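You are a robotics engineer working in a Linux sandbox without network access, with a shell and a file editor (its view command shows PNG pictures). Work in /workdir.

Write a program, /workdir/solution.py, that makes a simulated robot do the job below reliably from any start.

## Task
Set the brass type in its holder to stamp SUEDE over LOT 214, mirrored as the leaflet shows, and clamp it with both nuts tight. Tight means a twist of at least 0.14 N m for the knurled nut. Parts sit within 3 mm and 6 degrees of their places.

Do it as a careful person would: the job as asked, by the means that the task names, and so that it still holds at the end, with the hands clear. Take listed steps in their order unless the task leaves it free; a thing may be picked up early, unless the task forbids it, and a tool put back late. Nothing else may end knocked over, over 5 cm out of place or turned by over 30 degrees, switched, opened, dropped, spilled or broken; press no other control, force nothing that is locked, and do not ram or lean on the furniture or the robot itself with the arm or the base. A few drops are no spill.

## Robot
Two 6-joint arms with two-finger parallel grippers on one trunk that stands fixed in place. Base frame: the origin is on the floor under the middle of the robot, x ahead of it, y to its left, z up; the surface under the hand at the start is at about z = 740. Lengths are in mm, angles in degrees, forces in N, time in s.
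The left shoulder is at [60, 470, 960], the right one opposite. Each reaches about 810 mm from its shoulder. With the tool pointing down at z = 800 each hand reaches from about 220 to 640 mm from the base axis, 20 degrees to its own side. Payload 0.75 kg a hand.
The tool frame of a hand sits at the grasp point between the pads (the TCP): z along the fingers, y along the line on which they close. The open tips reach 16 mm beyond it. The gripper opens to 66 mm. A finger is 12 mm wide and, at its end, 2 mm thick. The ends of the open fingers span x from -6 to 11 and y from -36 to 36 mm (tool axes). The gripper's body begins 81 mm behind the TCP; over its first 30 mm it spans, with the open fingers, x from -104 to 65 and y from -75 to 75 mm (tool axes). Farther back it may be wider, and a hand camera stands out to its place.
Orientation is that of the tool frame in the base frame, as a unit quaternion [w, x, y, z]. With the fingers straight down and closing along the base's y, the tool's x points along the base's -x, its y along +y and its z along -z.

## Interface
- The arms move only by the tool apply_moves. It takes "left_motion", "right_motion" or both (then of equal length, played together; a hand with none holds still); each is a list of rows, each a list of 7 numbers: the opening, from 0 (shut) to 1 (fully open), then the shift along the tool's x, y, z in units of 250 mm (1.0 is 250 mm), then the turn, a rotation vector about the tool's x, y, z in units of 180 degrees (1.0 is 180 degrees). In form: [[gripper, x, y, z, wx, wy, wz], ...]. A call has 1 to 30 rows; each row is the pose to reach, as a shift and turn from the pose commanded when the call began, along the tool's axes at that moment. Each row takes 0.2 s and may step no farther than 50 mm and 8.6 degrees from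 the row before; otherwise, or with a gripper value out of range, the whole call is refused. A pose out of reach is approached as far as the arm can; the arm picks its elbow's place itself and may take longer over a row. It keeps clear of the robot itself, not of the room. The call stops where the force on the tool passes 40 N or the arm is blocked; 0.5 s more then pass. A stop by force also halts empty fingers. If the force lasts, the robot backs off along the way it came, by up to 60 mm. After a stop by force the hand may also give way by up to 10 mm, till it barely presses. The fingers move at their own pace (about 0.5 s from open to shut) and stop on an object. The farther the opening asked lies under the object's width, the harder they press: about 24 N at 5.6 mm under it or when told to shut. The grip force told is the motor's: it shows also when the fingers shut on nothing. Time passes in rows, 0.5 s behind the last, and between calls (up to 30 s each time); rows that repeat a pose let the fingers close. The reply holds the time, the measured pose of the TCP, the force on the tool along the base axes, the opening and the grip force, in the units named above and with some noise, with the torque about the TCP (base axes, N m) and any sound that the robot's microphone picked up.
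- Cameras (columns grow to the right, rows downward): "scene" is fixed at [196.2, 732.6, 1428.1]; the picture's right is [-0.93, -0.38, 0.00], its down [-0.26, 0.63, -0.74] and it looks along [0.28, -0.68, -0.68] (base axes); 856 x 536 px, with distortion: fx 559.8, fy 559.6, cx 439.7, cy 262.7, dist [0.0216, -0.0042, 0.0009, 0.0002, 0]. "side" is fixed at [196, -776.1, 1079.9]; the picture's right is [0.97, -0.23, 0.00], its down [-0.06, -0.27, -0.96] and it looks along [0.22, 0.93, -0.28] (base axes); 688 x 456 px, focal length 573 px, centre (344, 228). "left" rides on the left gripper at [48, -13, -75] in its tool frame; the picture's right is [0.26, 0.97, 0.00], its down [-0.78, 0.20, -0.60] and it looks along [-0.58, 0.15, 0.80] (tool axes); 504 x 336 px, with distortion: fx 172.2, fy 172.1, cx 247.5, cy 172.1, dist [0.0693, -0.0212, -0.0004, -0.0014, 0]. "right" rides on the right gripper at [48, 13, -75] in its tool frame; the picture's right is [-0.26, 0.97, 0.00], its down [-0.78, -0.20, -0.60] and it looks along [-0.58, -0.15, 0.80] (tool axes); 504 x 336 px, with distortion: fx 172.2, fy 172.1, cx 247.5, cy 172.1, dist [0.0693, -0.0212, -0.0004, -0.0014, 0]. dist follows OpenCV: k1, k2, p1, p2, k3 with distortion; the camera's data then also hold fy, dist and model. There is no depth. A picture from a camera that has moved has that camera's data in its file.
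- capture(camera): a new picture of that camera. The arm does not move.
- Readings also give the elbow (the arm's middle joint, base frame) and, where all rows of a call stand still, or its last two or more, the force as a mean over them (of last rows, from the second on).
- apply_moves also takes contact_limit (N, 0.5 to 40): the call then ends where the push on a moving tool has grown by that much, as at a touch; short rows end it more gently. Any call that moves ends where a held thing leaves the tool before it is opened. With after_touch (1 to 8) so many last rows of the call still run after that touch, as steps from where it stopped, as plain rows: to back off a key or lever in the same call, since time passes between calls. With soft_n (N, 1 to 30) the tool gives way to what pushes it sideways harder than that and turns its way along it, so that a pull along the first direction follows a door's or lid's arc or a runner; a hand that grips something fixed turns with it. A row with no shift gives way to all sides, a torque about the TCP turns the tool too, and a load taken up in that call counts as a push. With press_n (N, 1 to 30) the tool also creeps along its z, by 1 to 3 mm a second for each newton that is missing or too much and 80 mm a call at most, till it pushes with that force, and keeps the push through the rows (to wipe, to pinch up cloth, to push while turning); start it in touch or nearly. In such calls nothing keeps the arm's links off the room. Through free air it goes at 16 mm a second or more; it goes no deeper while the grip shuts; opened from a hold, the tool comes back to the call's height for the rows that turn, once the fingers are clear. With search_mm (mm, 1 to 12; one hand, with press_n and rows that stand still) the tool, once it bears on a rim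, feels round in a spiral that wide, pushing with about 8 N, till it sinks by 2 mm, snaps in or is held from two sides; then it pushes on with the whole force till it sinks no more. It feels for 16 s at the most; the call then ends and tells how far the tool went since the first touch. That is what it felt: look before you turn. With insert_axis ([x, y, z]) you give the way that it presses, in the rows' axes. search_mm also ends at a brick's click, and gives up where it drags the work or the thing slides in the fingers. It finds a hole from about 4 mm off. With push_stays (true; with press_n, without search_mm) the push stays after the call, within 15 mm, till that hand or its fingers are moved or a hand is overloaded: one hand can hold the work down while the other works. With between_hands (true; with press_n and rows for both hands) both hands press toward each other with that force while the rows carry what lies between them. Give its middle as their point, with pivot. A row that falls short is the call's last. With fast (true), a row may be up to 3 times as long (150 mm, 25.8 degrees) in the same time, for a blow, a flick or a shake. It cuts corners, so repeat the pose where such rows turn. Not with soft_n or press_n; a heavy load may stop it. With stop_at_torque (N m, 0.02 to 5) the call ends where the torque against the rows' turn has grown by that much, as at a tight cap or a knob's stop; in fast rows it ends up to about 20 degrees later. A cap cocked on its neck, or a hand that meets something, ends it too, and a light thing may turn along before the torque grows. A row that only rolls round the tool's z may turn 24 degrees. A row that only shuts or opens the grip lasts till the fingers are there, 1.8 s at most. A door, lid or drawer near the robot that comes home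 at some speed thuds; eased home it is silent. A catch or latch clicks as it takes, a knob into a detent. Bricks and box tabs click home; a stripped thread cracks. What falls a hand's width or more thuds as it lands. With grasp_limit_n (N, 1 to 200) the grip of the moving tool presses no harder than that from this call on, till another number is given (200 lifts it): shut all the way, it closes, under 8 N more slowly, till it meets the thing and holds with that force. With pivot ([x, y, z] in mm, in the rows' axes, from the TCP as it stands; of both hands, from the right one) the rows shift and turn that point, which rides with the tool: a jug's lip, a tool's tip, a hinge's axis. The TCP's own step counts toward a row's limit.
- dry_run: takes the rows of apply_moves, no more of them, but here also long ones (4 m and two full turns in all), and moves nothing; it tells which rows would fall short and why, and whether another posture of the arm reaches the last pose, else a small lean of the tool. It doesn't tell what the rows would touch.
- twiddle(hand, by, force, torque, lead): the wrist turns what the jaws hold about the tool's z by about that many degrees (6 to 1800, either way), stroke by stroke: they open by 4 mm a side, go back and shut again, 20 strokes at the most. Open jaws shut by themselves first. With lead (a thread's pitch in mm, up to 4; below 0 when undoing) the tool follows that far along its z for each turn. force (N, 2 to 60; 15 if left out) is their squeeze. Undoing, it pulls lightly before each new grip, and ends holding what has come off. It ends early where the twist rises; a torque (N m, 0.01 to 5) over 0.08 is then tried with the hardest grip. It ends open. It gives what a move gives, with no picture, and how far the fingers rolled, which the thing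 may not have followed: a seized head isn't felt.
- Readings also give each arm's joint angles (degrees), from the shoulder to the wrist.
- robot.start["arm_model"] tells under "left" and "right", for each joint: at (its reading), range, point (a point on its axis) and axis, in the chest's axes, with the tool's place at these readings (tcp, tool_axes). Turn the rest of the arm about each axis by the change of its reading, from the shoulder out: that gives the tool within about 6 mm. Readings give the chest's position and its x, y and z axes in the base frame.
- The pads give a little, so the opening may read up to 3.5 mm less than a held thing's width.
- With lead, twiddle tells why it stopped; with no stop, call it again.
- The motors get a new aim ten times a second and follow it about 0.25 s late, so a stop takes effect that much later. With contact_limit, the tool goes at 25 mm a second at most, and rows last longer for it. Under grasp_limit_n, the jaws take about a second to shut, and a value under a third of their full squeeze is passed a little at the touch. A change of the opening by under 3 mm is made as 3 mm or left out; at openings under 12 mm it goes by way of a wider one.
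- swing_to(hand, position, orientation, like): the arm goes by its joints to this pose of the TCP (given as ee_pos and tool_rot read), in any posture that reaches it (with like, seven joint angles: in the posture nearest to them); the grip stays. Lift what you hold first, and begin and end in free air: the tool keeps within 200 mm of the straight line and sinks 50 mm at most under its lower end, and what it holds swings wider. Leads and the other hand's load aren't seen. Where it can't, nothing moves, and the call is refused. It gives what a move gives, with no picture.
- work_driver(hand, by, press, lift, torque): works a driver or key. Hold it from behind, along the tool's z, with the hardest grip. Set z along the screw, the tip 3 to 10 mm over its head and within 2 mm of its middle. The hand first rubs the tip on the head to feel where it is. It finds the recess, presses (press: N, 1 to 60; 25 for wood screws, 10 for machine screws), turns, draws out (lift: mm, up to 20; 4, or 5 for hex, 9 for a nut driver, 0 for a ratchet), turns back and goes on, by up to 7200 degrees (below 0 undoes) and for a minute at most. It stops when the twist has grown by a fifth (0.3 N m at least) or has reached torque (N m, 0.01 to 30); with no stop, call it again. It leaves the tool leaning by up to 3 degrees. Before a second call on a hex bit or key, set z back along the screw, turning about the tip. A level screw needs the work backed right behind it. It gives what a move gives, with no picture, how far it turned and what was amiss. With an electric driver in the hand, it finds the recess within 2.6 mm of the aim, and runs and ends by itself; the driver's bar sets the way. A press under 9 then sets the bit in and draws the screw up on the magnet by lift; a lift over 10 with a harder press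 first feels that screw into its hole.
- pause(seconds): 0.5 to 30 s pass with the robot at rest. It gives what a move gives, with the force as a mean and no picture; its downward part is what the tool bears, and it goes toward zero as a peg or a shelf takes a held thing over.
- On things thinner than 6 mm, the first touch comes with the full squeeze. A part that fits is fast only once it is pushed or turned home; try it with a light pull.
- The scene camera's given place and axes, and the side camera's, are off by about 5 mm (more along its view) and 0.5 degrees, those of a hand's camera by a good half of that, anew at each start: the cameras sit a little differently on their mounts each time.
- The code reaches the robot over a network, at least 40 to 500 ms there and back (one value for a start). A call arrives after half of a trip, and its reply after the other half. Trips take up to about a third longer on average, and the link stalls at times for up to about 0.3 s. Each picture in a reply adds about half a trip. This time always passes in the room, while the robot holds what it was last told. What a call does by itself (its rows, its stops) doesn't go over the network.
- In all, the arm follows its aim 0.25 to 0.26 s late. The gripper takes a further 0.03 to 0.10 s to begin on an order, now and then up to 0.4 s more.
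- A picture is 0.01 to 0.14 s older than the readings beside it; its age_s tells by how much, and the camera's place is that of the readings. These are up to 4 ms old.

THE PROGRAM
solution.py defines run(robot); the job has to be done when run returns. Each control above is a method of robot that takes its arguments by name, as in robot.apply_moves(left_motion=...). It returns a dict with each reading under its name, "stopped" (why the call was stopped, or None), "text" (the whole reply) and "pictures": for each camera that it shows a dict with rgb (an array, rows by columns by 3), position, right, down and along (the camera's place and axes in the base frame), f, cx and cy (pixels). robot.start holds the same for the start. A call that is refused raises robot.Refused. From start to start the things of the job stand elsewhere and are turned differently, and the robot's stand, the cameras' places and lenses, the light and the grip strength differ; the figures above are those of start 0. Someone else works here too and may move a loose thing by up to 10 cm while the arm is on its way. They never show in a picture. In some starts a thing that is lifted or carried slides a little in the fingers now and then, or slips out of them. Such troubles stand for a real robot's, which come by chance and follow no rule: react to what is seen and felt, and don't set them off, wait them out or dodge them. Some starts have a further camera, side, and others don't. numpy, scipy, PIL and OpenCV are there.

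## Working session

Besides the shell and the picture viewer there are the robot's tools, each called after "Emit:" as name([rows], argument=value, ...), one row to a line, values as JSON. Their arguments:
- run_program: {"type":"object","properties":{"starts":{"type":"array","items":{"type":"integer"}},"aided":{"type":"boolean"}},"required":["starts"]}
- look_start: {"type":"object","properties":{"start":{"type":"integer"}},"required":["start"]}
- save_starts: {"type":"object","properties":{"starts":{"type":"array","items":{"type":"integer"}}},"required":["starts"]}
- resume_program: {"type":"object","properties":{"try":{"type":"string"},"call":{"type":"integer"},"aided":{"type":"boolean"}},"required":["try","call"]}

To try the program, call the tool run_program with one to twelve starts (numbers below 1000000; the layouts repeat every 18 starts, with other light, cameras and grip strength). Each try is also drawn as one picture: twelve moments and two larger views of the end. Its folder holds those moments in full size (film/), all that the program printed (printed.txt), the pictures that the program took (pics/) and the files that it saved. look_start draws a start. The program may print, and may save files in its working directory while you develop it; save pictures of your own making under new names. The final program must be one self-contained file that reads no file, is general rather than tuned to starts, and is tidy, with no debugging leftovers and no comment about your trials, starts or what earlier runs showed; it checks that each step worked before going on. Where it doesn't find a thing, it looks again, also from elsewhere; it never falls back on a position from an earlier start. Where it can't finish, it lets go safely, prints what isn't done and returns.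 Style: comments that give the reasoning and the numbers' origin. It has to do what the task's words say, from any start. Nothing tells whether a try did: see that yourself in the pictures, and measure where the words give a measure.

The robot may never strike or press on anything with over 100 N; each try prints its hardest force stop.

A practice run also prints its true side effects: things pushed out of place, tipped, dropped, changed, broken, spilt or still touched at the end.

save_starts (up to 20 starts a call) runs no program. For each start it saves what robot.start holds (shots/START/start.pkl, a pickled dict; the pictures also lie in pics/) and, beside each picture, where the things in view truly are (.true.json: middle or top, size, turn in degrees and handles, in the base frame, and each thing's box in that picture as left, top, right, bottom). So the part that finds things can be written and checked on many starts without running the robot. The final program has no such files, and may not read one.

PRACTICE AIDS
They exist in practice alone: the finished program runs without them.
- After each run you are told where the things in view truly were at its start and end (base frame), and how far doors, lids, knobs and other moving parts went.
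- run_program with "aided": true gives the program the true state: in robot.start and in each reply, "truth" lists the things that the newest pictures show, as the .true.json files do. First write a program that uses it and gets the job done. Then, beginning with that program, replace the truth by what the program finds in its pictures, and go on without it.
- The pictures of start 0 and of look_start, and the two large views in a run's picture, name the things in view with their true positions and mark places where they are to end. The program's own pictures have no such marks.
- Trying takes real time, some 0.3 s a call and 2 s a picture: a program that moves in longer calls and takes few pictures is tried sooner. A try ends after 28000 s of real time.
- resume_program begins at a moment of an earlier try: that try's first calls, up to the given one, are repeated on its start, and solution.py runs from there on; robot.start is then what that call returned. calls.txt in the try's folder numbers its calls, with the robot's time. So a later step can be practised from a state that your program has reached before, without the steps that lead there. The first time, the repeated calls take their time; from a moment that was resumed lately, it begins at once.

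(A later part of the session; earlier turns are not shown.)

```bash
cd /workdir && cat src/30_arm.py src/40_shapes.py
```

```text
# ---------------------------------------------------------------- the arm

# From arm_model: upper arm (300 mm long, cranked by 59.55), forearm, wrist to TCP.
UPPER, CRANK, FOREARM, HAND = 305.85, np.arctan2(59.55, 300), 300.0, 199.8
# Joints: heading, shoulder, elbow, forearm roll, wrist pitch, wrist roll. These limits stay
# inside the real ones, and off the stretched elbow and the straight wrist.
LOWEST, HIGHEST = rad([-150, -40, 29, -100, 14, -168]), rad([150, 67.5, 165, 100, 120, 168])
OPEN = 66.0
TRUNK_X = 180.0     # by dry_run, the robot keeps its hands ahead of x = 171 at the most
# Small turns, the smallest first.
TWISTS = np.array([turn(v) for v in sorted(rad(list(itertools.product(np.arange(-3, 4) * 0.6, repeat=3))), key=norm)])


def joint_frames(shoulder, q):
    """Tool pose, and each joint's axis and a point on it."""
    heading = turn(Z * q[0])
    elbow = shoulder + heading @ [np.sin(q[1] + CRANK), 0, np.cos(q[1] + CRANK)] * UPPER
    fore = heading @ turn(Y * (q[1] + q[2] - np.pi / 2))
    wrist = elbow + fore[:, 0] * FOREARM
    hand = fore @ turn(X * q[3]) @ turn(Y * q[4])
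    R = (hand @ turn(X * q[5]))[:, ::-1] * [-1, 1, 1]
    axes = np.array([Z, heading[:, 1], heading[:, 1], fore[:, 0], hand[:, 1], hand[:, 0]])
    points = np.array([shoulder, shoulder, elbow, wrist, wrist, wrist])
    return pose(wrist + hand[:, 0] * HAND, R), axes, points


def solve_joints(shoulder, T):
    """Elbow-up joint angles for tool poses (..., 4, 4); NaN where out of reach."""
    R = T[..., :3, :3]
    wrist = T[..., :3, 3] - R[..., 2] * HAND - shoulder
    out, span = norm(wrist[..., :2], axis=-1), norm(wrist, axis=-1)
    cosine = (UPPER ** 2 + span ** 2 - FOREARM ** 2) / (2 * UPPER * span)
    upper = np.arctan2(out, wrist[..., 2]) - np.arccos(np.where(cosine < 1, cosine, np.nan))
    fore = np.arctan2(out - UPPER * np.sin(upper), wrist[..., 2] - UPPER * np.cos(upper))
    heading = np.arctan2(wrist[..., 1], wrist[..., 0])
    c, s = np.cos(heading), np.sin(heading)
    ahead = np.stack([c * np.sin(fore), s * np.sin(fore), np.cos(fore)], -1)
    side = np.stack([-s, c, 0 * c], -1)
    M = np.stack([ahead, side, np.cross(ahead, side)], -2) @ R
    return np.stack([heading, upper - CRANK, fore - upper + CRANK,
                     np.arctan2(M[..., 1, 2], -M[..., 2, 2]), np.arccos(M[..., 0, 2].clip(-1, 1)),
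                     np.arctan2(M[..., 0, 1], -M[..., 0, 0])], -1)


def weight_torques(q):
    """Rough gravity torque on each joint (N m), for links of 0.8, 0.7 and 0.9 kg."""
    q1, q2, q3, q4 = (q[..., j] for j in range(1, 5))
    level, steep = np.sin(q1 + q2), -np.cos(q1 + q2)
    hand = 0.79 * (level * np.cos(q4) - steep * np.cos(q3) * np.sin(q4))
    elbow = 3.68 * level + hand
    return np.stack([0 * q1, 6.0 * np.sin(q1 + CRANK) + elbow, elbow,
                     -0.79 * level * np.sin(q3) * np.sin(q4),
                     0.79 * (level * np.cos(q3) * np.cos(q4) - steep * np.sin(q4)), 0 * q1], -1)


class Arm:
    """One arm with its camera. Poses are true ones, in the frame of the mat's grid.

    The readings differ from the truth by joint offsets, wrist sag, the camera's seat and the
    grid's phase; all are fitted to the camera poses that the grid gives.
    """

    # Unknowns and their expected sizes: 6 joint offsets, wrist sag (per N m), the camera's
    # turn and shift on its seat, the shoulder's shift against the grid.
    SPREAD = np.r_[rad([0.7, 0.5, 0.5, 3, 3, 3, 0.1, 0.3, 0.3, 0.3]), 3.5, 3.5, 3.5, 30, 30, 1.5]
    TYPICAL = np.r_[np.zeros(6), rad(-0.2), np.zeros(9)]

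    def __init__(self, robot, name):
        self.robot, self.name = robot, name
        self.side = 1.0 if name == "left" else -1.0
        start = robot.start
        model, chest = start["arm_model"][name], np.array(start["chest position"], float)
        self.shoulder = np.round(chest) + model["point"][1]
        self.gains = white_balance(start["pictures"][name]["rgb"])
        # The camera's nominal seat, as the robot's description gives it.
        right, along = [0.2561 * self.side, 0.9667, 0], [-0.5768, 0.153 * self.side, 0.8024]
        self.seat = pose([48.1, -12.8 * self.side, -74.2],
                         nearest_rotation(np.array([right, np.cross(along, right), along]).T))
        self.fit, self.sightings = self.TYPICAL.copy(), []
        self.drift = np.zeros(3)        # what the last close picture left unexplained
        self.bias = np.zeros((2, 6))    # learnt corrections of the friction band's two edges
        self.trim = np.zeros(3)         # a further shift of the aim, learnt at one place
        self.opening = OPEN
        self.take(start)
        self.command = self.nominal(self.q - self.band(self.q).mean(0))

    # ---- kinematics and calibration

    def nominal(self, q):
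        return joint_frames(self.shoulder, q)[0]

    def joint_errors(self, q):
        return self.fit[:6] + self.fit[6] * weight_torques(q) * [0, 0, 0, 1, 1, 0]

    def tool_at(self, q):
        return shifted(self.nominal(q + self.joint_errors(q)), self.fit[13:] + self.drift)

    @property
    def tool(self):
        return self.tool_at(self.q)

    @property
    def camera(self):
        """The camera's true pose in the tool frame."""
        return pose(self.seat[:3, 3] + self.fit[10:13], turn(self.fit[7:10]) @ self.seat[:3, :3])

    def joints_for(self, T):
        q = solve_joints(self.shoulder + self.fit[13:] + self.drift, T)
        return q - self.joint_errors(q)

    def slack(self, T):
        """Degrees left to the nearest joint limit at tool poses T; negative if out of reach.

        The trunk is a limit too; 3 mm from it count as a degree.
        """
        q = self.joints_for(T)
        ahead = (T[..., 0, :3] @ PALM_CORNERS.T).min(-1) + T[..., 0, 3] - self.fit[13] - TRUNK_X
        return np.nan_to_num(np.minimum(deg(np.minimum(q - LOWEST, HIGHEST - q).min(-1)), ahead / 3), nan=-99)

    def calibrate(self):
        """Robust least squares over the sightings, to about 0.3 mm and 0.1 degrees each."""
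        self.drift = np.zeros(3)
        precision = np.r_[np.full(3, 1 / 0.3), np.full(3, 1 / rad(0.1))]
        for scale in (1e3, 10, 4, 3) if len(self.sightings) < 12 else (3,):
            H, g = np.diag(self.SPREAD ** -2), (self.TYPICAL - self.fit) / self.SPREAD ** 2
            for q, seen in self.sightings[-40:]:
                T, axes, points = joint_frames(self.shoulder + self.fit[13:], q + self.joint_errors(q))
                C, J = T @ self.camera, np.zeros((6, 16))
                J[:, :6] = np.c_[np.cross(axes, C[:3, 3] - points), axes].T
                J[:, 6] = J[:, 3:5] @ weight_torques(q)[3:5]
                J[3:, 7:10] = J[:3, 10:13] = T[:3, :3]
                J[:3, 13:] = np.eye(3)
                miss = np.r_[wrap(seen[:3, 3] - C[:3, 3], 50), turn_of(seen[:3, :3] @ C[:3, :3].T)]
                J, miss = J * precision[:, None], miss * precision
                w = 1 / (1 + miss @ miss / 6 / scale ** 2)
                H, g = H + w * J.T @ J, g + w * J.T @ miss
            self.fit = self.fit + np.linalg.solve(H, g)

    def look(self):
        """Takes a picture, locates it on the grid if it can, and learns from that."""
        view = View(self.robot.capture(camera=self.name)["pictures"][self.name], self.gains)
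        self.q = solve_joints(self.shoulder, view.T @ inv(self.seat))
        view.q, view.arm = self.q, self
        view.T = self.tool @ self.camera
        view = view.without(finger_solids(self.tool, self.gap))
        rough = len(self.sightings) < 6
        view.located = locate_on_grid(view, rough)
        if view.located is not None:
            self.sightings.append((self.q, view.located))
            self.calibrate()
        self.place(view)
        self.drift = self.drift + (view.T @ inv(self.camera) - self.tool)[:3, 3]
        return view

    def place(self, view):
        """Gives the view its best known pose."""
        view.T = self.tool_at(view.q) @ self.camera
        if view.located is not None:
            view.T = pose(view.eye + wrap(view.located[:3, 3] - view.eye, 50), view.located[:3, :3])

    # ---- readings

    def take(self, reply):
        """Joint angles come in steps of 0.1 degrees; the finer TCP reading sharpens them."""
        self.reply = reply
        self.gap = reply[self.name + "_finger_gap"]
        q = rad(np.delete(reply[self.name + "_joint angles"], 2)) * np.where(
            [1, 0, 0, 1, 0, 1], -self.side, 1)
        T, axes, points = joint_frames(self.shoulder, q)
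        w, x, y, z = reply[self.name + "_tool_rot"]
        miss = np.r_[reply[self.name + "_ee_pos"] - T[:3, 3],
                     turn_of(Rotation.from_quat([x, y, z, w]).as_matrix() @ T[:3, :3].T)]
        precision = np.r_[np.full(3, rad(0.04) / 0.05), np.ones(3)]
        J = np.c_[np.cross(axes, T[:3, 3] - points), axes].T * precision[:, None]
        self.q = q + np.linalg.solve(J.T @ J + np.eye(6), J.T @ (miss * precision))

    # ---- motion

    def band(self, q):
        """Where each joint rests against its aim after rising and after falling.

        Friction and sag both grow with the load; the figures (degrees, and degrees per N m)
        are a line fit to the readings after free moves.
        """
        load = weight_torques(q)
        return self.bias + rad([[-0.17, -0.51, -0.57, -0.11, -0.17, -0.2]
                                + load * [0, 0.11, 0.18, 0.65, 0.4, 0],
                                [0.15, 0.51, 0.36, 0.14, 0.2, 0.14]
                                + load * [0, 0.28, 0.11, 0.65, 0.4, 0]])

    def aim_for(self, q, way):
        """The command that brings the joints to q, `way` being +1, -1 or 0 (at ease) for each."""
        low, high = self.band(q)
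        return shifted(self.nominal(q - (low + high) / 2 + way * (high - low) / 2), self.trim)

    def send(self, commands, opening=None, hold=0, turning=8.2, **options):
        """Plays commanded poses as rows, splitting those that step too far."""
        if opening is not None:
            self.opening = float(np.clip(opening, 0, OPEN))
        rows, last = [], self.command
        for T in commands:
            parts = int(max(norm(T[:3, 3] - last[:3, 3]) / 48, angle(T, last) / turning)) + 1
            rows += [between(last, T, (k + 1) / parts) for k in range(parts)]
            last = T
        rows += [last] * hold
        for first in range(0, len(rows), 30):
            steps = [inv(self.command) @ T for T in rows[first:first + 30]]
            motion = np.round([[self.opening / OPEN, *T[:3, 3] / 250, *turn_of(T[:3, :3]) / np.pi]
                               for T in steps], 4)
            self.take(self.robot.apply_moves(**{self.name + "_motion": motion.tolist()}, **options))
            self.command = self.command @ pose(motion[-1, 1:4] * 250, turn(motion[-1, 4:] * np.pi))
            if self.reply["stopped"] or "out of reach" in self.reply["text"]:
                # The command has been changed: to the measured pose, or to one in reach.
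                measured = "now the measured one" in self.reply["text"]
                self.command = self.nominal(self.q) if measured else self.aim_for(self.q, 0)
                raise Trouble(f"the {self.name} arm was stopped: {self.reply['stopped'] or 'out of reach'}")

    def follow(self, path, opening=None, ease=True, learning=0.35, **options):
        """Goes through joint positions, one a row, leading each joint by its friction.

        With `ease` the aim ends in the middle of the friction band, where nothing creeps, but
        that last step jolts a stretched arm by millimetres. The band is corrected by a share
        (`learning`) of the miss; 0 suits moves into contact.
        """
        if learning:
            self.trim = np.zeros(3)
        path = np.vstack([self.q, path])
        if np.isnan(path).any():
            raise Trouble("a straight move leaves the arm's reach")
        ways = np.clip(np.diff(path, axis=0) / rad(0.04), -1, 1)
        commands = [self.aim_for(q, way) for q, way in zip(path, [ways[0], *ways])]
        if ease:
            commands += [commands[-1], commands[-1], self.aim_for(path[-1], 0)]
        self.send(commands, opening, **options)
        miss = self.q - path[-1]
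        if learning and abs(miss).max() > rad(3):       # free moves end within a degree
            raise Trouble(f"the {self.name} arm did not get where it was sent")
        last_run = (np.diff(path, axis=0)[::-1] * np.cumprod(ways[::-1] * ways[-1] > 0, axis=0)).sum(0)
        way = ways[-1] * (abs(last_run) > rad(0.25))
        self.bias += learning * miss.clip(-rad(1), rad(1)) * abs(way) * np.where([way > 0, way < 0], 1, 0.55)

    def swing_path(self, start, end):
        """A straight line in joint space, at up to 35 mm and 7 degrees a row."""
        way = norm((self.tool_at(start) - self.tool_at(end))[:3, 3])
        rows = int(max(way / 35, deg(abs(end - start)).max() / 7)) + 1
        return start + np.outer(np.r_[np.arange(1, rows) / rows, 1 - 0.2 / rows, 1], end - start)

    def line_path(self, start, end, step):
        """A straight line between tool poses, at `step` mm a row; NaN where out of reach."""
        rows = int(max(norm((end - start)[:3, 3]) / step, angle(start, end) / 5)) + 1
        return self.joints_for(np.array([between(start, end, (k + 1) / rows) for k in range(rows)]))

    def swing(self, q, opening=None, **options):
        self.follow(self.swing_path(self.q, q), opening, **options)

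    def line(self, T, opening=None, step=12.0, **options):
        self.follow(self.line_path(self.tool, T, step), opening, **options)

    def nudge(self, T, step=2.0):
        """A short, slow line that may end in contact."""
        self.line(T, step=step, ease=False, learning=0)

    def approach(self, T, back, learning=0, **options):
        """Comes to T in a straight line from T shifted by `back`, with every joint moving.

        A joint that stands still is anywhere in its friction band, but one that moves is at the
        band's edge. So the tool also turns by a degree or two about the TCP on its way.
        """
        starts = np.tile(shifted(T, back), (len(TWISTS), 1, 1))
        starts[:, :3, :3] = TWISTS @ T[:3, :3]
        runs = deg(self.joints_for(T) - self.joints_for(starts))
        start = starts[np.argmax(np.nan_to_num(abs(runs) / [0.4, 0.5, 0.8, 0.8, 0.8, 0.8]).min(1).clip(0, 1))]
        shares = np.r_[0, np.linspace(0, 1, 5 + int(norm(back) / 10))]
        self.follow(np.vstack([self.line_path(self.tool, start, 12),
                               self.joints_for(np.array([between(start, T, s) for s in shares]))]),
                    ease=False, learning=learning, **options)

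    def settle(self, T, back, sideways, height, against=0 * Z, **options):
        """Repeats a short approach, which scatters by about 0.7 mm, until the TCP is close to T's.

        The aim is trimmed by the mean miss. A miss along `against` is meant, and doesn't count.
        """
        for tries in range(14):
            self.approach(T, back, **options)
            miss = (self.tool - T)[:3, 3]
            miss -= against * (miss @ against)
            allowance = 1 + 0.2 * max(tries - 3, 0)
            if norm(miss[:2]) < sideways * allowance and abs(miss[2]) < height * allowance:
                return
            if norm(miss) > 7:
                break
            self.trim = (self.trim - miss / (tries + 1.7)).clip(-3, 3)
        raise Trouble(f"the {self.name} arm does not get to its place")

    def grip(self, opening):
        self.send([], opening, hold=4)

    def spin(self, degrees, **options):
        """Rolls the wrist alone, so that the tool's axis stays where it is."""
        parts = int(abs(degrees) / 160) + 1
        for _ in range(parts):
            self.send([self.command @ pose(R=about(Z, degrees / parts))], turning=22, **options)

    @property
    def twist(self):
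        """The torque (N m) against a forward spin. It is the roll motor's alone, so only that
        joint's friction is in it: 0.03 on average, scattering by 0.045 from move to move."""
        return -np.dot(self.reply[self.name + "_moment"], self.nominal(self.q)[:3, 2])

    def resync(self):
        """In free air: an absolute move, after which the commanded pose is known again."""
        self.bias[:] = self.trim[:] = 0
        T = self.aim_for(self.q, 0)
        x, y, z, w = Rotation.from_matrix(T[:3, :3]).as_quat().tolist()
        self.take(self.robot.swing_to(hand=self.name, position=T[:3, 3].tolist(),
                                      orientation=[w, x, y, z],
                                      like=self.reply[self.name + "_joint angles"]))
        self.command = T



# ---------------------------------------------------------------- shapes

def outline_marks(outline, z, spacing):
    """Points along a closed outline at height z, each with the outline's direction there."""
    corners = np.c_[outline, np.full(len(outline), z)]
    return np.vstack([line_marks(a, b, spacing) for a, b in zip(corners, np.roll(corners, -1, 0))])


def line_marks(a, b, spacing):
    a, b = np.asarray(a, float), np.asarray(b, float)
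    count = max(round(norm(b - a) / spacing), 1)
    return np.c_[a + np.outer((np.arange(count) + 0.5) / count, b - a), [unit(b - a)] * count]


def rectangle(x0, x1, y0, y1):
    return np.array([[x0, y0], [x1, y0], [x1, y1], [x0, y1]], float)


def circle(diameter, x=0.0, y=0.0, corners=20):
    a = np.arange(corners) * 2 * np.pi / corners
    return np.c_[x + np.cos(a) * diameter / 2, y + np.sin(a) * diameter / 2]


class Prism:
    """A convex outline (anticlockwise) drawn up from z0 to z1."""

    def __init__(self, outline, z0, z1):
        self.outline, self.z0, self.z1 = outline, z0, z1
        self.corners = np.vstack([np.c_[outline, np.full(len(outline), z)] for z in (z0, z1)])
        sides = unit(np.roll(outline, -1, 0) - outline)[:, ::-1] * [1, -1]
        self.normals = np.vstack([np.c_[sides, np.zeros(len(sides))], Z, -Z])
        self.offsets = (self.corners @ self.normals.T).max(0)

    def edges(self, spacing):
        uprights = self.outline if len(self.outline) == 4 else []
        return np.vstack([outline_marks(self.outline, z, spacing) for z in (self.z0, self.z1)]
                         + [line_marks([*c, self.z0], [*c, self.z1], spacing) for c in uprights])

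    def distance(self, points):
        """Beyond the nearest face; negative inside."""
        return (points @ self.normals.T - self.offsets).max(-1)

    def hides(self, points, eye):
        """Whether the lines of sight from the eye to the points pass through the solid."""
        room, rate = self.offsets - 0.15 - points @ self.normals.T, (eye - points) @ self.normals.T
        reach = room / np.where(abs(rate) < 1e-9, 1e-9, rate)
        return np.where(rate < 0, reach, 0).max(1) < np.where(rate >= 0, reach, 1).min(1)


class Shape:
    """Convex parts, and marks (point and direction) on the edges that a picture shows."""

    def __init__(self, parts, marks):
        self.parts, self.marks = parts, np.vstack(marks)
        self.corners = np.vstack([part.corners for part in parts])

    def distance(self, points):
        return np.min([part.distance(points) for part in self.parts], axis=0)

    def hides(self, points, eye):
        return np.any([part.hides(points, eye) for part in self.parts], axis=0)


def box(x0, x1, y0, y1, z0, z1):
    return Prism(rectangle(x0, x1, y0, y1), z0, z1)


# Each sort's width (mm) and its mirrored glyph, traced from close pictures: outlines in tenths
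# of a mm about the middle of the face, holes after a "/". B and 7 are spares, known only so
# that they are not taken for something else.
SORTS = {
    "S": (20, "-13,67 -41,56 -42,26 -19,36 -4,40 12,37 16,30 8,21 -21,6 -39,-8 -47,-25 -48,-37 "
              "-40,-52 -25,-62 0,-68 18,-67 46,-54 46,-22 21,-38 7,-42 -9,-40 -15,-32 -7,-20 "
              "24,-4 40,9 47,23 48,35 41,49 28,59 11,66"),
    "U": (22, "-70,67 -70,-17 -68,-32 -55,-50 -28,-64 0,-67 28,-64 55,-50 68,-32 70,-17 70,67 "
              "38,67 37,-21 28,-34 0,-40 -28,-34 -37,-21 -38,67"),
    "E": (19, "49,67 -49,67 -49,40 15,40 15,13 -47,13 -47,-12 15,-12 15,-41 -50,-41 -50,-67 49,-67"),
    "D": (22, "75,67 3,67 -22,62 -48,50 -64,36 -75,11 -75,-11 -62,-38 -43,-54 -17,-64 10,-67 75,-67"
              "/41,40 -4,39 -26,31 -41,12 -41,-12 -26,-30 -2,-39 41,-41"),
    "L": (15, "51,67 17,67 17,-41 -52,-41 -52,-67 51,-67"),
    "O": (18, "0,67 -30,62 -54,48 -70,26 -76,0 -70,-26 -54,-48 -30,-62 0,-67 30,-62 54,-48 70,-26 "
              "76,0 70,26 54,48 30,62/0,41 -23,35 -40,20 -46,0 -40,-20 -23,-35 0,-41 23,-35 40,-20 "
              "46,0 40,20 23,35"),
    "T": (16, "-67,67 -67,41 -17,41 -17,-67 17,-67 17,41 67,41 67,67"),
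    "2": (15, "50,54 24,66 1,67 -15,63 -34,50 -43,30 -41,11 -31,-10 -6,-41 -53,-41 -53,-67 55,-67 "
              "55,-58 8,-10 -5,7 -8,18 -5,32 8,38 24,36 50,19"),
    "1": (12, "-18,67 -18,-67 18,-67 18,67"),
    "4": (17, "-41,67 -41,0 -57,-2 -57,-27 -41,-28 -41,-67 -6,-67 -6,-28 58,-27 58,-11 -23,67"
              "/-7,14 7,-1 -7,-1"),
    "B": (21, "57,67 -5,67 -22,64 -40,51 -46,35 -38,8 -54,-7 -59,-26 -52,-48 -36,-60 -12,-67 57,-67"
              "/24,-12 -12,-12 -24,-26 -15,-39 24,-41/24,40 -3,40 -12,28 -2,15 24,14"),
    "7": (15, "-54,67 -54,59 17,-67 47,-56 -8,41 54,41 54,67"),
}
GLYPHS = {name: [np.array([p.split(",") for p in loop.split()], float) / 10
                 for loop in outlines.split("/")] for name, (_, outlines) in SORTS.items()}
WIDTH = {"spacer": 9, **{name: width for name, (width, _) in SORTS.items()}}

# All further sizes were measured in pictures located on the grid.
BODY, FOOT, FOOT_HEIGHT, FACE = 16.0, 22.0, 7.8, 12.7       # FACE: glyph over a type's middle
NUT, NUT_HEIGHT = 22.0, 9.0
BAR_WIDTH, BAR_HEIGHT, STUD_X, STUD_HEIGHT = 20.6, 5.0, 82.0, 14.0
HOLDER_TOP, POCKET_END, POCKET_DEPTH, ROW_Y = MAT_Z + 23.7, 51.7, 8.0, 19.3
BOARD_TOP, BAR_ON_REST = MAT_Z + 10, MAT_Z + 18.3


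def piece_shape(width, bottom, top, glyph=()):
    """A body on a wider foot, x along the row. Bevels make it look 0.2 mm smaller all round."""
    x, body, foot, step = width / 2 - 0.2, BODY / 2 - 0.2, FOOT / 2 - 0.2, bottom + FOOT_HEIGHT
    parts = [box(-x, x, -foot, foot, bottom, step), box(-x, x, -body, body, step, top)]
    marks = np.vstack([part.edges(1.8) for part in parts])
    marks = marks[(abs(marks[:, 2] - step) > 0.01) | (abs(marks[:, 1]) > body - 0.01)]
    return Shape(parts, [marks] + [outline_marks(loop, FACE, 0.9) for loop in glyph])


def nut_shape():
    disc = Prism(circle(NUT - 0.4), -NUT_HEIGHT / 2, NUT_HEIGHT / 2)
    return Shape([disc], [disc.edges(1.8)] + [outline_marks(circle(6.2), z, 1) for z in (disc.z0, disc.z1)])


def bar_shape():
    bar = box(-95, 95, -BAR_WIDTH / 2, BAR_WIDTH / 2, -BAR_HEIGHT / 2, BAR_HEIGHT / 2)
    return Shape([bar], [bar.edges(4)] + [outline_marks(circle(7, x), bar.z1, 1) for x in (-STUD_X, STUD_X)])


def rest_shape():
    """The bar's wooden rest, about the bar's middle: a base and two cross-pieces."""
    parts = [box(-104, 104, -20, 20, -18.3, -14)] + [box(x - 6, x + 6, -20, 20, -18.3, -2.5) for x in (-55, 55)]
    return Shape(parts, [parts[0].edges(50)])


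def holder_shape():
    """Origin on top, between the studs; the red stripe lies toward -y."""
    block = box(-98, 98, -45.7, 39.5, MAT_Z - HOLDER_TOP, 0)
    studs = [Prism(circle(5.6, x, corners=12), 0, STUD_HEIGHT) for x in (-STUD_X, STUD_X)]
    marks = [outline_marks(block.outline, 0, 4), outline_marks(rectangle(-40, 40, -42.7, -35.7), 0.3, 1.5)]
    marks += [outline_marks(rectangle(-POCKET_END, POCKET_END, y - 11.75, y + 11.75), 0, 4)
              for y in (-ROW_Y, ROW_Y)]
    return Shape([block] + studs, marks + [outline_marks(stud.outline, stud.z1, 2) for stud in studs])


SHAPES = {name: piece_shape(WIDTH[name], -13, 10.6, GLYPHS[name]) for name in SORTS}
SHAPES.update(spacer=piece_shape(9, -10, 9.8), nut=nut_shape(), bar=bar_shape(), rest=rest_shape(),
              holder=holder_shape())
BLANKS = {width: piece_shape(width, -13, 10.6) for width in (12, 15, 17, 19, 22)}


class Thing:
    """A shape at a pose. A type whose glyph has not been read yet is named "type"."""

    def __init__(self, name, T, shape=None, score=1.0):
        self.name, self.T, self.shape, self.score = name, T, shape or SHAPES[name], score
        self.kind = "type" if name in SORTS else name

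    @property
    def at(self):
        return self.T[:3, 3]

    @property
    def corners(self):
        return apply(self.T, self.shape.corners)

    @property
    def solids(self):
        return [apply(self.T, part.corners) for part in self.shape.parts]

    def moved(self, by):
        return Thing(self.name, by @ self.T, self.shape, self.score)

    def distance(self, points):
        return self.shape.distance(apply(inv(self.T), points))

    def hides(self, points, eye):
        return self.shape.hides(apply(inv(self.T), points), apply(inv(self.T), eye))

    def beside(self, xy):
        """How far points lie outside its outline from above; negative inside."""
        outline = Prism(cv2.convexHull(np.float32(self.corners[:, :2]))[:, 0].astype(float), 0, 1)
        return (xy @ outline.normals[:-2, :2].T - outline.offsets[:-2]).max(-1)
```

```bash
cd /workdir && cat src/45_fit.py src/50_find.py src/55_layout.py
```

```text
# ---------------------------------------------------------------- fitting shapes to pictures

def edge_offsets(view, shape, T, reach):
    """For each visible mark: how far the strongest nearby edge lies from it (px), how clear
    that edge is (0 to 1), the mark's place, and its pixel shift per mm of movement."""
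    marks = shape.marks[~shape.hides(shape.marks[:, :3], apply(inv(T), view.eye))]
    points = apply(T, marks[:, :3])
    uv = view.pixels(points)
    keep = view.sees(uv)
    points, uv, marks = points[keep], uv[keep], marks[keep]
    if len(points) < 4:
        return np.zeros(0), np.zeros(0), np.zeros((0, 3)), np.zeros((0, 3))
    shifts = (view.pixels(points[:, None] + 0.1 * np.eye(3)) - uv[:, None]) / 0.1
    along = unit(np.einsum("ni,nij->nj", marks[:, 3:] @ T[:3, :3].T, shifts))
    normal = along[:, ::-1] * [1, -1]
    steps = np.arange(-reach - 1.5, reach + 1.6, 0.5)
    line = uv[:, None] + steps[:, None] * normal[:, None]
    colour = sum(sample(view.tone, line + k * along[:, None]) for k in (-1, 0, 1)) / 3
    contrast = norm(colour[:, 4:] - colour[:, :-4], axis=-1) * view.sees(line[:, 2:-2])
    steps, middle = steps[3:-3], contrast[:, 1:-1]
    peaks = middle * (middle >= contrast[:, :-2]) * (middle >= contrast[:, 2:])
    best = np.argmax(peaks * np.exp(-(steps / reach) ** 2), axis=1)
    rows = np.arange(len(best))
    before, top, after = (contrast[rows, best + k] for k in range(3))
    offset = steps[best] + 0.25 * (before - after) / np.minimum(before - 2 * top + after, -1e-6)
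    clarity = peaks[rows, best] ** 2 / (peaks[rows, best] ** 2 + 2.0 ** 2)
    return offset.clip(-reach, reach), clarity, points, np.einsum("nij,nj->ni", shifts, normal)


# How far a pose may be off: mm along three axes, then degrees about them.
FLAT, LOOSE = (4, 4, 0.1, 0.1, 0.1, 12), (4, 4, 3, 12, 12, 12)


def refine(views, shape, T, freedom, reaches=(6, 5, 4, 3, 2, 2), axes=None):
    """Moves a shape onto the edges in the views; returns its pose and how well they match.

    `freedom` counts in the shape's own axes unless others are given.
    """
    start, R = T, T[:3, :3] if axes is None else axes
    spread = np.maximum(np.r_[freedom[:3], rad(freedom[3:])], 1e-5)
    for reach in reaches:
        offset, clarity, points, gain = map(np.concatenate, zip(
            *(edge_offsets(view, shape, T, reach) for view in views)))
        if len(offset) < 10:
            return start, 0.0
        J = np.c_[gain @ R, np.cross(points - T[:3, 3], gain) @ R]
        moved = np.r_[(T - start)[:3, 3] @ R, turn_of(T[:3, :3] @ start[:3, :3].T) @ R]
        step = np.zeros(6)
        for _ in range(3):
            w = clarity / (1 + ((offset - J @ step) / (0.4 * reach)) ** 2) ** 2
            step = np.linalg.solve((J.T * w) @ J + np.diag(spread ** -2),
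                                   J.T @ (w * offset) - moved / spread ** 2)
        T = pose(T[:3, 3] + R @ step[:3], turn(R @ step[3:]) @ T[:3, :3])
    return T, np.mean(clarity * np.exp(-(offset - J @ step) ** 2 / 1.5))


# ---------------------------------------------------------------- finding things from above

class Plan:
    """A raster over the table; rows run along y, columns along x."""

    def __init__(self, low, high, cell):
        self.cell = cell
        self.xy = np.stack(np.meshgrid(*(np.arange(a, b, cell) for a, b in zip(low, high))), -1)

    def at_height(self, z):
        return np.dstack([self.xy, np.full(self.xy.shape[:2], z)])

    def painted(self, views, material, z, screen=None):
        """The share of a material at height z; near and steep views count most."""
        points, total, weight = self.at_height(z), 0, 1e-12
        for view in views:
            uv, sight = view.pixels(points), view.eye - points
            w = view.sees(uv) * (100 * sight[..., 2] / (sight ** 2).sum(-1)) ** 4
            if screen:
                w *= ~screen.hides(points.reshape(-1, 3), view.eye).reshape(w.shape)
            total, weight = total + w * sample(view.classes[material], uv), weight + w
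        return (total / weight / 255).astype(np.float32)

    def mean_over(self, shares, outline):
        """For each cell, the mean of the shares within an outline about it."""
        half = int(abs(outline).max() / self.cell) + 1
        kernel = np.zeros((2 * half + 1, 2 * half + 1), np.uint8)
        cv2.fillPoly(kernel, [np.int32((outline / self.cell + half) * 16)], 1, shift=4)
        return cv2.filter2D(shares, -1, np.float32(kernel / kernel.sum()), borderType=cv2.BORDER_CONSTANT)

    def best_place(self, patches, yaws, allowed, z):
        """The pose at which patches (shares, weight, x0, x1, y0, y1) sum highest, and that sum."""
        best = -np.inf, None
        for degrees in yaws:
            R = about(Z, degrees)
            score = allowed * sum(weight * self.mean_over(shares, rectangle(*span) @ R[:2, :2].T)
                                  for shares, weight, *span in patches)
            if score.max() > best[0]:
                best = score.max(), pose([*self.xy.reshape(-1, 2)[score.argmax()], z], R)
        return best[::-1]

    def spots(self, layers, allowed, least):
        """Places, best first, where a patch the size of a piece stands out in one of the layers."""
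        score = 0
        for shares in layers:
            inner, middle, outer = (self.mean_over(shares, circle(d)) for d in (16, 40, 50))
            score = np.maximum(score, inner - (outer * 50 ** 2 - middle * 40 ** 2) / (50 ** 2 - 40 ** 2))
        score = cv2.GaussianBlur(score, (0, 0), 3 / self.cell)
        peaks = allowed & (score > least) & (score == ndimage.maximum_filter(score, int(24 / self.cell)))
        return list(self.xy[peaks][np.argsort(-score[peaks])])


def windows(image, size):
    """All size x size cuts of a square image, one to a row, and each one's offset in cells."""
    cuts = np.lib.stride_tricks.sliding_window_view(image, (size, size))
    steps = np.arange(len(cuts)) - (len(cuts) - 1) / 2
    return np.float32(cuts.reshape(-1, size * size)), np.stack(np.meshgrid(steps, steps), -1).reshape(-1, 2)


def square(size, cell):
    steps = (np.arange(size) - (size - 1) / 2) * cell
    return np.dstack([*np.meshgrid(steps, steps), np.zeros((size, size))])


# ---- types, by their glyphs

def face_picture(views, T, size, cell):
    """How pale the plane of a type's face is, averaged over the views that show it."""
    points, total, weight = apply(T, square(size, cell) + FACE * Z), 0, 1e-9
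    for view in views:
        uv, sight = view.pixels(points), view.eye - T[:3, 3]
        w = view.sees(uv) * max(100 * sight @ T[:3, 2] / (sight @ sight), 0) ** 4
        total, weight = total + w * (sample(view.rgb, uv) @ [0, 1, -0.6]), weight + w
    return total / weight


@functools.lru_cache(None)
def stencil(name, degrees, size, cell):
    """A glyph with zero mean and unit norm over its face, and that face."""
    R, drawn = about(Z, degrees)[:2, :2], []
    for loops in (GLYPHS[name], [rectangle(0.9 - WIDTH[name] / 2, WIDTH[name] / 2 - 0.9, -7.3, 7.3)]):
        fine = np.zeros((6 * size, 6 * size), np.float32)
        cv2.fillPoly(fine, [np.int32((loop @ R.T / cell + size / 2) * 6) for loop in loops], 1)
        drawn.append(cv2.resize(cv2.GaussianBlur(fine, (0, 0), 2 / cell), (size, size),
                                interpolation=cv2.INTER_AREA).ravel())
    glyph, face = drawn[0], np.float32(drawn[1] > 0.5)
    return unit((glyph - glyph @ face / face.sum()) * face), face


def likeness(cuts, choices, size, cell):
    """Correlation of each cut with each (name, degrees); faint pictures count less."""
    glyphs, faces = (np.array(a).T for a in zip(*(stencil(*c, size, cell) for c in choices)))
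    area = faces.sum(0)
    return cuts @ glyphs / np.sqrt(cuts ** 2 @ faces - (cuts @ faces) ** 2 / area + 5 ** 2 * area)


def glyph_match(views, name, T):
    return likeness(face_picture(views, T, 56, 0.4).reshape(1, -1), [(name, 0)], 56, 0.4).item()


def read_face(views, T, yaws, freedom):
    """The type whose face lies in the plane of T's and within 9 mm of it, scored by its glyph."""
    choices = [(name, degrees) for name in SORTS for degrees in yaws]
    cuts, offsets = windows(face_picture(views, T, 56, 0.75), 32)
    scores = likeness(cuts, choices, 32, 0.75)
    found = []
    for k in np.argsort(-scores.max(0))[:6]:
        name, degrees = choices[k]
        guess = T @ pose([*offsets[scores[:, k].argmax()] * 0.75, 0], about(Z, degrees))
        for flip in (0, 180) if name == "S" else (0,):      # an S nearly fits upside down
            fitted = refine(views, SHAPES[name], guess @ pose(R=about(Z, flip)), freedom, (3, 2, 2, 2))[0]
            found.append(Thing(name, fitted, score=glyph_match(views, name, fitted)))
    return max(found, key=lambda thing: thing.score)


# ---- anything in any posture, by its outline

def resting_ups(shape):
    """The directions, in its own axes, that point up when a shape lies on a flat top."""
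    if len(shape.parts) == 1:
        return [Z, X]
    foot, body = shape.parts
    return [Z, X, unit(np.array([0, body.z1 - foot.z1, -(FOOT - BODY) / 2])), -Z]


def resting(shape, up, xy, ground, degrees=0):
    """The pose with that direction up and the lowest point on the ground."""
    axis = np.cross(up, Z) if abs(up[2]) < 0.999 else X
    R = about(Z, degrees) @ turn(unit(axis) * np.arccos(np.clip(up[2], -1, 1)))
    return pose([*xy, ground - (shape.corners @ up).min()], R)


def leaning_ups(shape):
    """Further directions, about 22 degrees apart; a half turn about z changes no outline."""
    if len(shape.parts) == 1:
        return [about(Y, a) @ Z for a in (22, 45, 68)]
    return [about(Z, b) @ about(Y, a) @ Z for a, count in ((22, 3), (45, 6), (68, 8), (90, 8), (112, 8), (135, 4))
            for b in np.arange(count) * 180 / count]


def colours(views, thing):
    """The share of each material on a thing, over the views that show it."""
    points = np.vstack([solid.mean(0) + k * (solid - solid.mean(0)) for solid in thing.solids for k in (0.4, 0.7)])
    pixels = [view.pixels(points) for view in views]
    pixels = [(view, uv[view.sees(uv)]) for view, uv in zip(views, pixels)]
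    count = 255 * max(sum(len(uv) for _, uv in pixels), 1)
    return {material: sum(sample(view.classes[material], uv).sum() for view, uv in pixels if len(uv)) / count
            for material in views[0].classes}


def looks_like(views, thing):
    share = colours(views, thing)
    return {"type": share["gold"] > 0.15 and share["brass"] > 0.4,
            "nut": share["steel"] > 0.5 and share["gold"] < 0.15,
            "spacer": share["grey"] > 0.2 and share["gold"] < 0.15,
            "bar": max(share["blue"], share["mat"]) > 0.6}[thing.kind]


def outline_scores(views, shape, material, poses):
    """How well each pose's outline, shifted by up to 10 mm, covers the material; and the shifts."""
    centre, size, cell, scores = poses[0][:3, 3], 48, 1.25, 0
    corners = [np.array([apply(T, part.corners) for T in poses]) for part in shape.parts]
    bar = 0.3 if material == "grey" else 0.5        # the spacer's sides mirror the mat
    for view in views:
        uv, eye = view.pixels(square(size + 16, cell) + centre), view.eye - centre
        shares = (sample(view.classes[material], uv) / 255 - bar) * view.sees(uv)
        cuts, offsets = windows(shares * unit(eye)[2], size)
        drawn = np.zeros((len(poses), size, size), np.uint8)
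        for part in corners:
            sight = part - view.eye
            flat = (eye[:2] - sight[..., :2] * eye[2] / sight[..., 2:]) / cell + (size - 1) / 2
            for canvas, points in zip(drawn, np.int32(flat * 16)):
                cv2.fillConvexPoly(canvas, cv2.convexHull(points), 1, shift=4)
        scores = scores + cuts @ np.float32(drawn.reshape(len(poses), -1).T)
    return scores, offsets * cell


def find_posture(views, name, xy, grounds):
    """A nut, the spacer or an unread type near xy, however it lies; scored by its edges."""
    shapes = list(BLANKS.values()) if name == "type" else [SHAPES[name]]
    material = {"type": "brass", "spacer": "grey", "nut": "steel"}[name]
    typical, found = shapes[len(shapes) // 2], []
    for ups, keep in ((resting_ups(typical), 5), (leaning_ups(typical), 4)):
        level = len(ups) == len(resting_ups(typical))
        poses = [resting(typical, up, xy, ground, degrees)
                 for ground in grounds for up in ups for degrees in range(0, 360, 15)]
        scores, offsets = outline_scores(views, typical, material, poses)
        chosen = []
        for k in np.argsort(-scores.max(0)):
            guess = shifted(poses[k], [*offsets[scores[:, k].argmax()], 0])
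            if all(abs(guess[:3, :3] - T[:3, :3])[:, 2].max() > 0.3 or abs(guess[2, 3] - T[2, 3]) > 8
                   or (name != "nut" and abs(guess[:3, 0] @ T[:3, 0]) < 0.92) for T in chosen):
                chosen.append(guess)
                if len(chosen) == keep:
                    break
        for guess, shape in itertools.product(chosen, shapes):
            up = guess[2, :3]
            guess = shifted(guess, Z * ((typical.corners @ up).min() - (shape.corners @ up).min()))
            T, score = refine(views, shape, guess, FLAT if level else LOOSE, axes=np.eye(3))
            found.append(Thing(name, T, shape, score * (1 if level else 0.85)))
    return max(found, key=lambda thing: thing.score)


# ---------------------------------------------------------------- the bench's layout

def leaflet_shape():
    """An A3 sheet that leans back by 16 degrees, as a wedge: x back, y up, z along its edge."""
    wedge = Prism(np.array([[-4.0, 0], [140, 0], [140, 300], [78, 300]]), -213, 213)
    return Shape([wedge], [wedge.edges(50)])


class Layout:
    """The mat and what stays where it is on it, found in pictures from above."""

    def __init__(self, views):
        eyes = np.array([view.eye for view in views])
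        plan = Plan(eyes.min(0)[:2] - [120, 200], eyes.max(0)[:2] + [420, 200], 2.0)
        x, y = plan.xy.transpose(2, 0, 1)

        mat = plan.painted(views, "mat", MAT_Z)
        parts, _ = ndimage.label(ndimage.binary_opening(mat > 0.6, iterations=2))
        areas = np.bincount(parts.ravel())
        cells = plan.xy[(areas[parts] > 0.1 * areas[1:].max(initial=0)) & (parts > 0)]
        if len(cells) < 10000:
            raise Trouble("the mat is not in view")
        self.low, self.high = np.percentile(cells, [0.3, 99.7], axis=0) + [[-1], [1]]
        self.middle = (self.low + self.high) / 2
        on_mat = (abs(plan.xy - self.middle) < (self.high - self.low) / 2).all(-1)

        # The leaflet's white front edge is 420 mm long, with mat before it and at both ends.
        paper = plan.painted(views, "grey", MAT_Z + 3)
        front, score = plan.best_place(
            [(paper, 1, 0, 14, -210, 210), (paper, -1, -12, 0, -210, 210),
             (paper, -0.25, 0, 14, 210, 230), (paper, -0.25, 0, 14, -230, -210)],
            np.arange(-15, 15.1), on_mat & (x > self.middle[0]), MAT_Z)
        if score < 0.4:
            raise Trouble("the leaflet is not in view")
        self.leaflet = Thing("leaflet", front @ pose(R=about(X, 90)), leaflet_shape())
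        self.front = front

        wood = plan.painted(views, "wood", BOARD_TOP, self.leaflet)
        self.boards = []
        for side in (1, -1):
            T, score = plan.best_place([(wood, 1, -55, 55, -106, 106)], np.arange(-15, 15.1),
                                       on_mat & ((y - self.middle[1]) * side > 0), BOARD_TOP)
            if score > 0.6:
                board = box(-55, 55, -106, 106, MAT_Z - BOARD_TOP, 0)
                shape = Shape([board], [outline_marks(board.outline, 0, 5)])
                self.boards.append(Thing("board", refine(views, shape, T, FLAT)[0], shape))

        # The wall, and the neighbours' places: low things in front, their leaflets behind.
        (x0, y0), (x1, y1) = self.low, self.high
        blocks = [box(x1, x1 + 300, y0 - 600, y1 + 600, 0, 2000)]
        for start, end in ((y0 - 600, y0 - 75), (y1 + 55, y1 + 600)):
            blocks += [box(x0, x1, start, end, 0, MAT_Z + 60), box(x0 + 300, x1, start, end, 0, MAT_Z + 320)]
        self.fixtures = [self.leaflet, *self.boards,
                         *(Thing("room", np.eye(4), Shape([b], [b.edges(999)])) for b in blocks)]

    def workspace(self, plan, beyond=0):
        """The cells on the mat, or just beside it, that the leaflet leaves free."""
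        local = apply(inv(self.front), plan.at_height(MAT_Z))
        return ((plan.xy > self.low + [6, -beyond]).all(-1) & (plan.xy < self.high - [30, -beyond]).all(-1)
                & ((local[..., 0] < -12) | (abs(local[..., 1]) > 220)))

    def inside_board(self, xy):
        """How far points lie within a board's outline; negative outside."""
        return np.max([-board.beside(xy) for board in self.boards] + [np.full(np.shape(xy)[:-1], -99)], axis=0)

    def find_holder(self, views):
        plan = Plan(self.low, self.high, 2.0)
        red, grey = (plan.painted(views, name, HOLDER_TOP, self.leaflet) for name in ("red", "grey"))
        T, score = plan.best_place([(red, 1, -40, 40, -43, -35), (grey, 0.5, -95, 95, -30, 38)],
                                   range(0, 360, 5), self.workspace(plan), HOLDER_TOP)
        T, match = refine(views, SHAPES["holder"], T, FLAT)
        return Thing("holder", T, score=match) if score > 0.6 else None

    def find_bar(self, views):
        """On its rest, on the mat or on the holder, whichever fits best."""
        plan, found = Plan(self.low, self.high, 2.0), []
        for z, freedom in ((BAR_ON_REST, FLAT), (MAT_Z + 5, LOOSE), (HOLDER_TOP + 16, LOOSE)):
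            blue = plan.painted(views, "blue", z, self.leaflet)
            T, score = plan.best_place([(blue, 2, -95, 95, -10, 10), (blue, -1, -105, 105, -20, 20)],
                                       range(0, 180, 3), self.workspace(plan), z)
            T, match = refine(views, SHAPES["bar"], T, freedom, (9, 6, 5, 4, 3, 2, 2))
            if score > 0.4:
                found.append(Thing("bar", T, score=match * (1 if freedom is FLAT else 0.85)))
        return max(found, key=lambda bar: bar.score, default=None)
```

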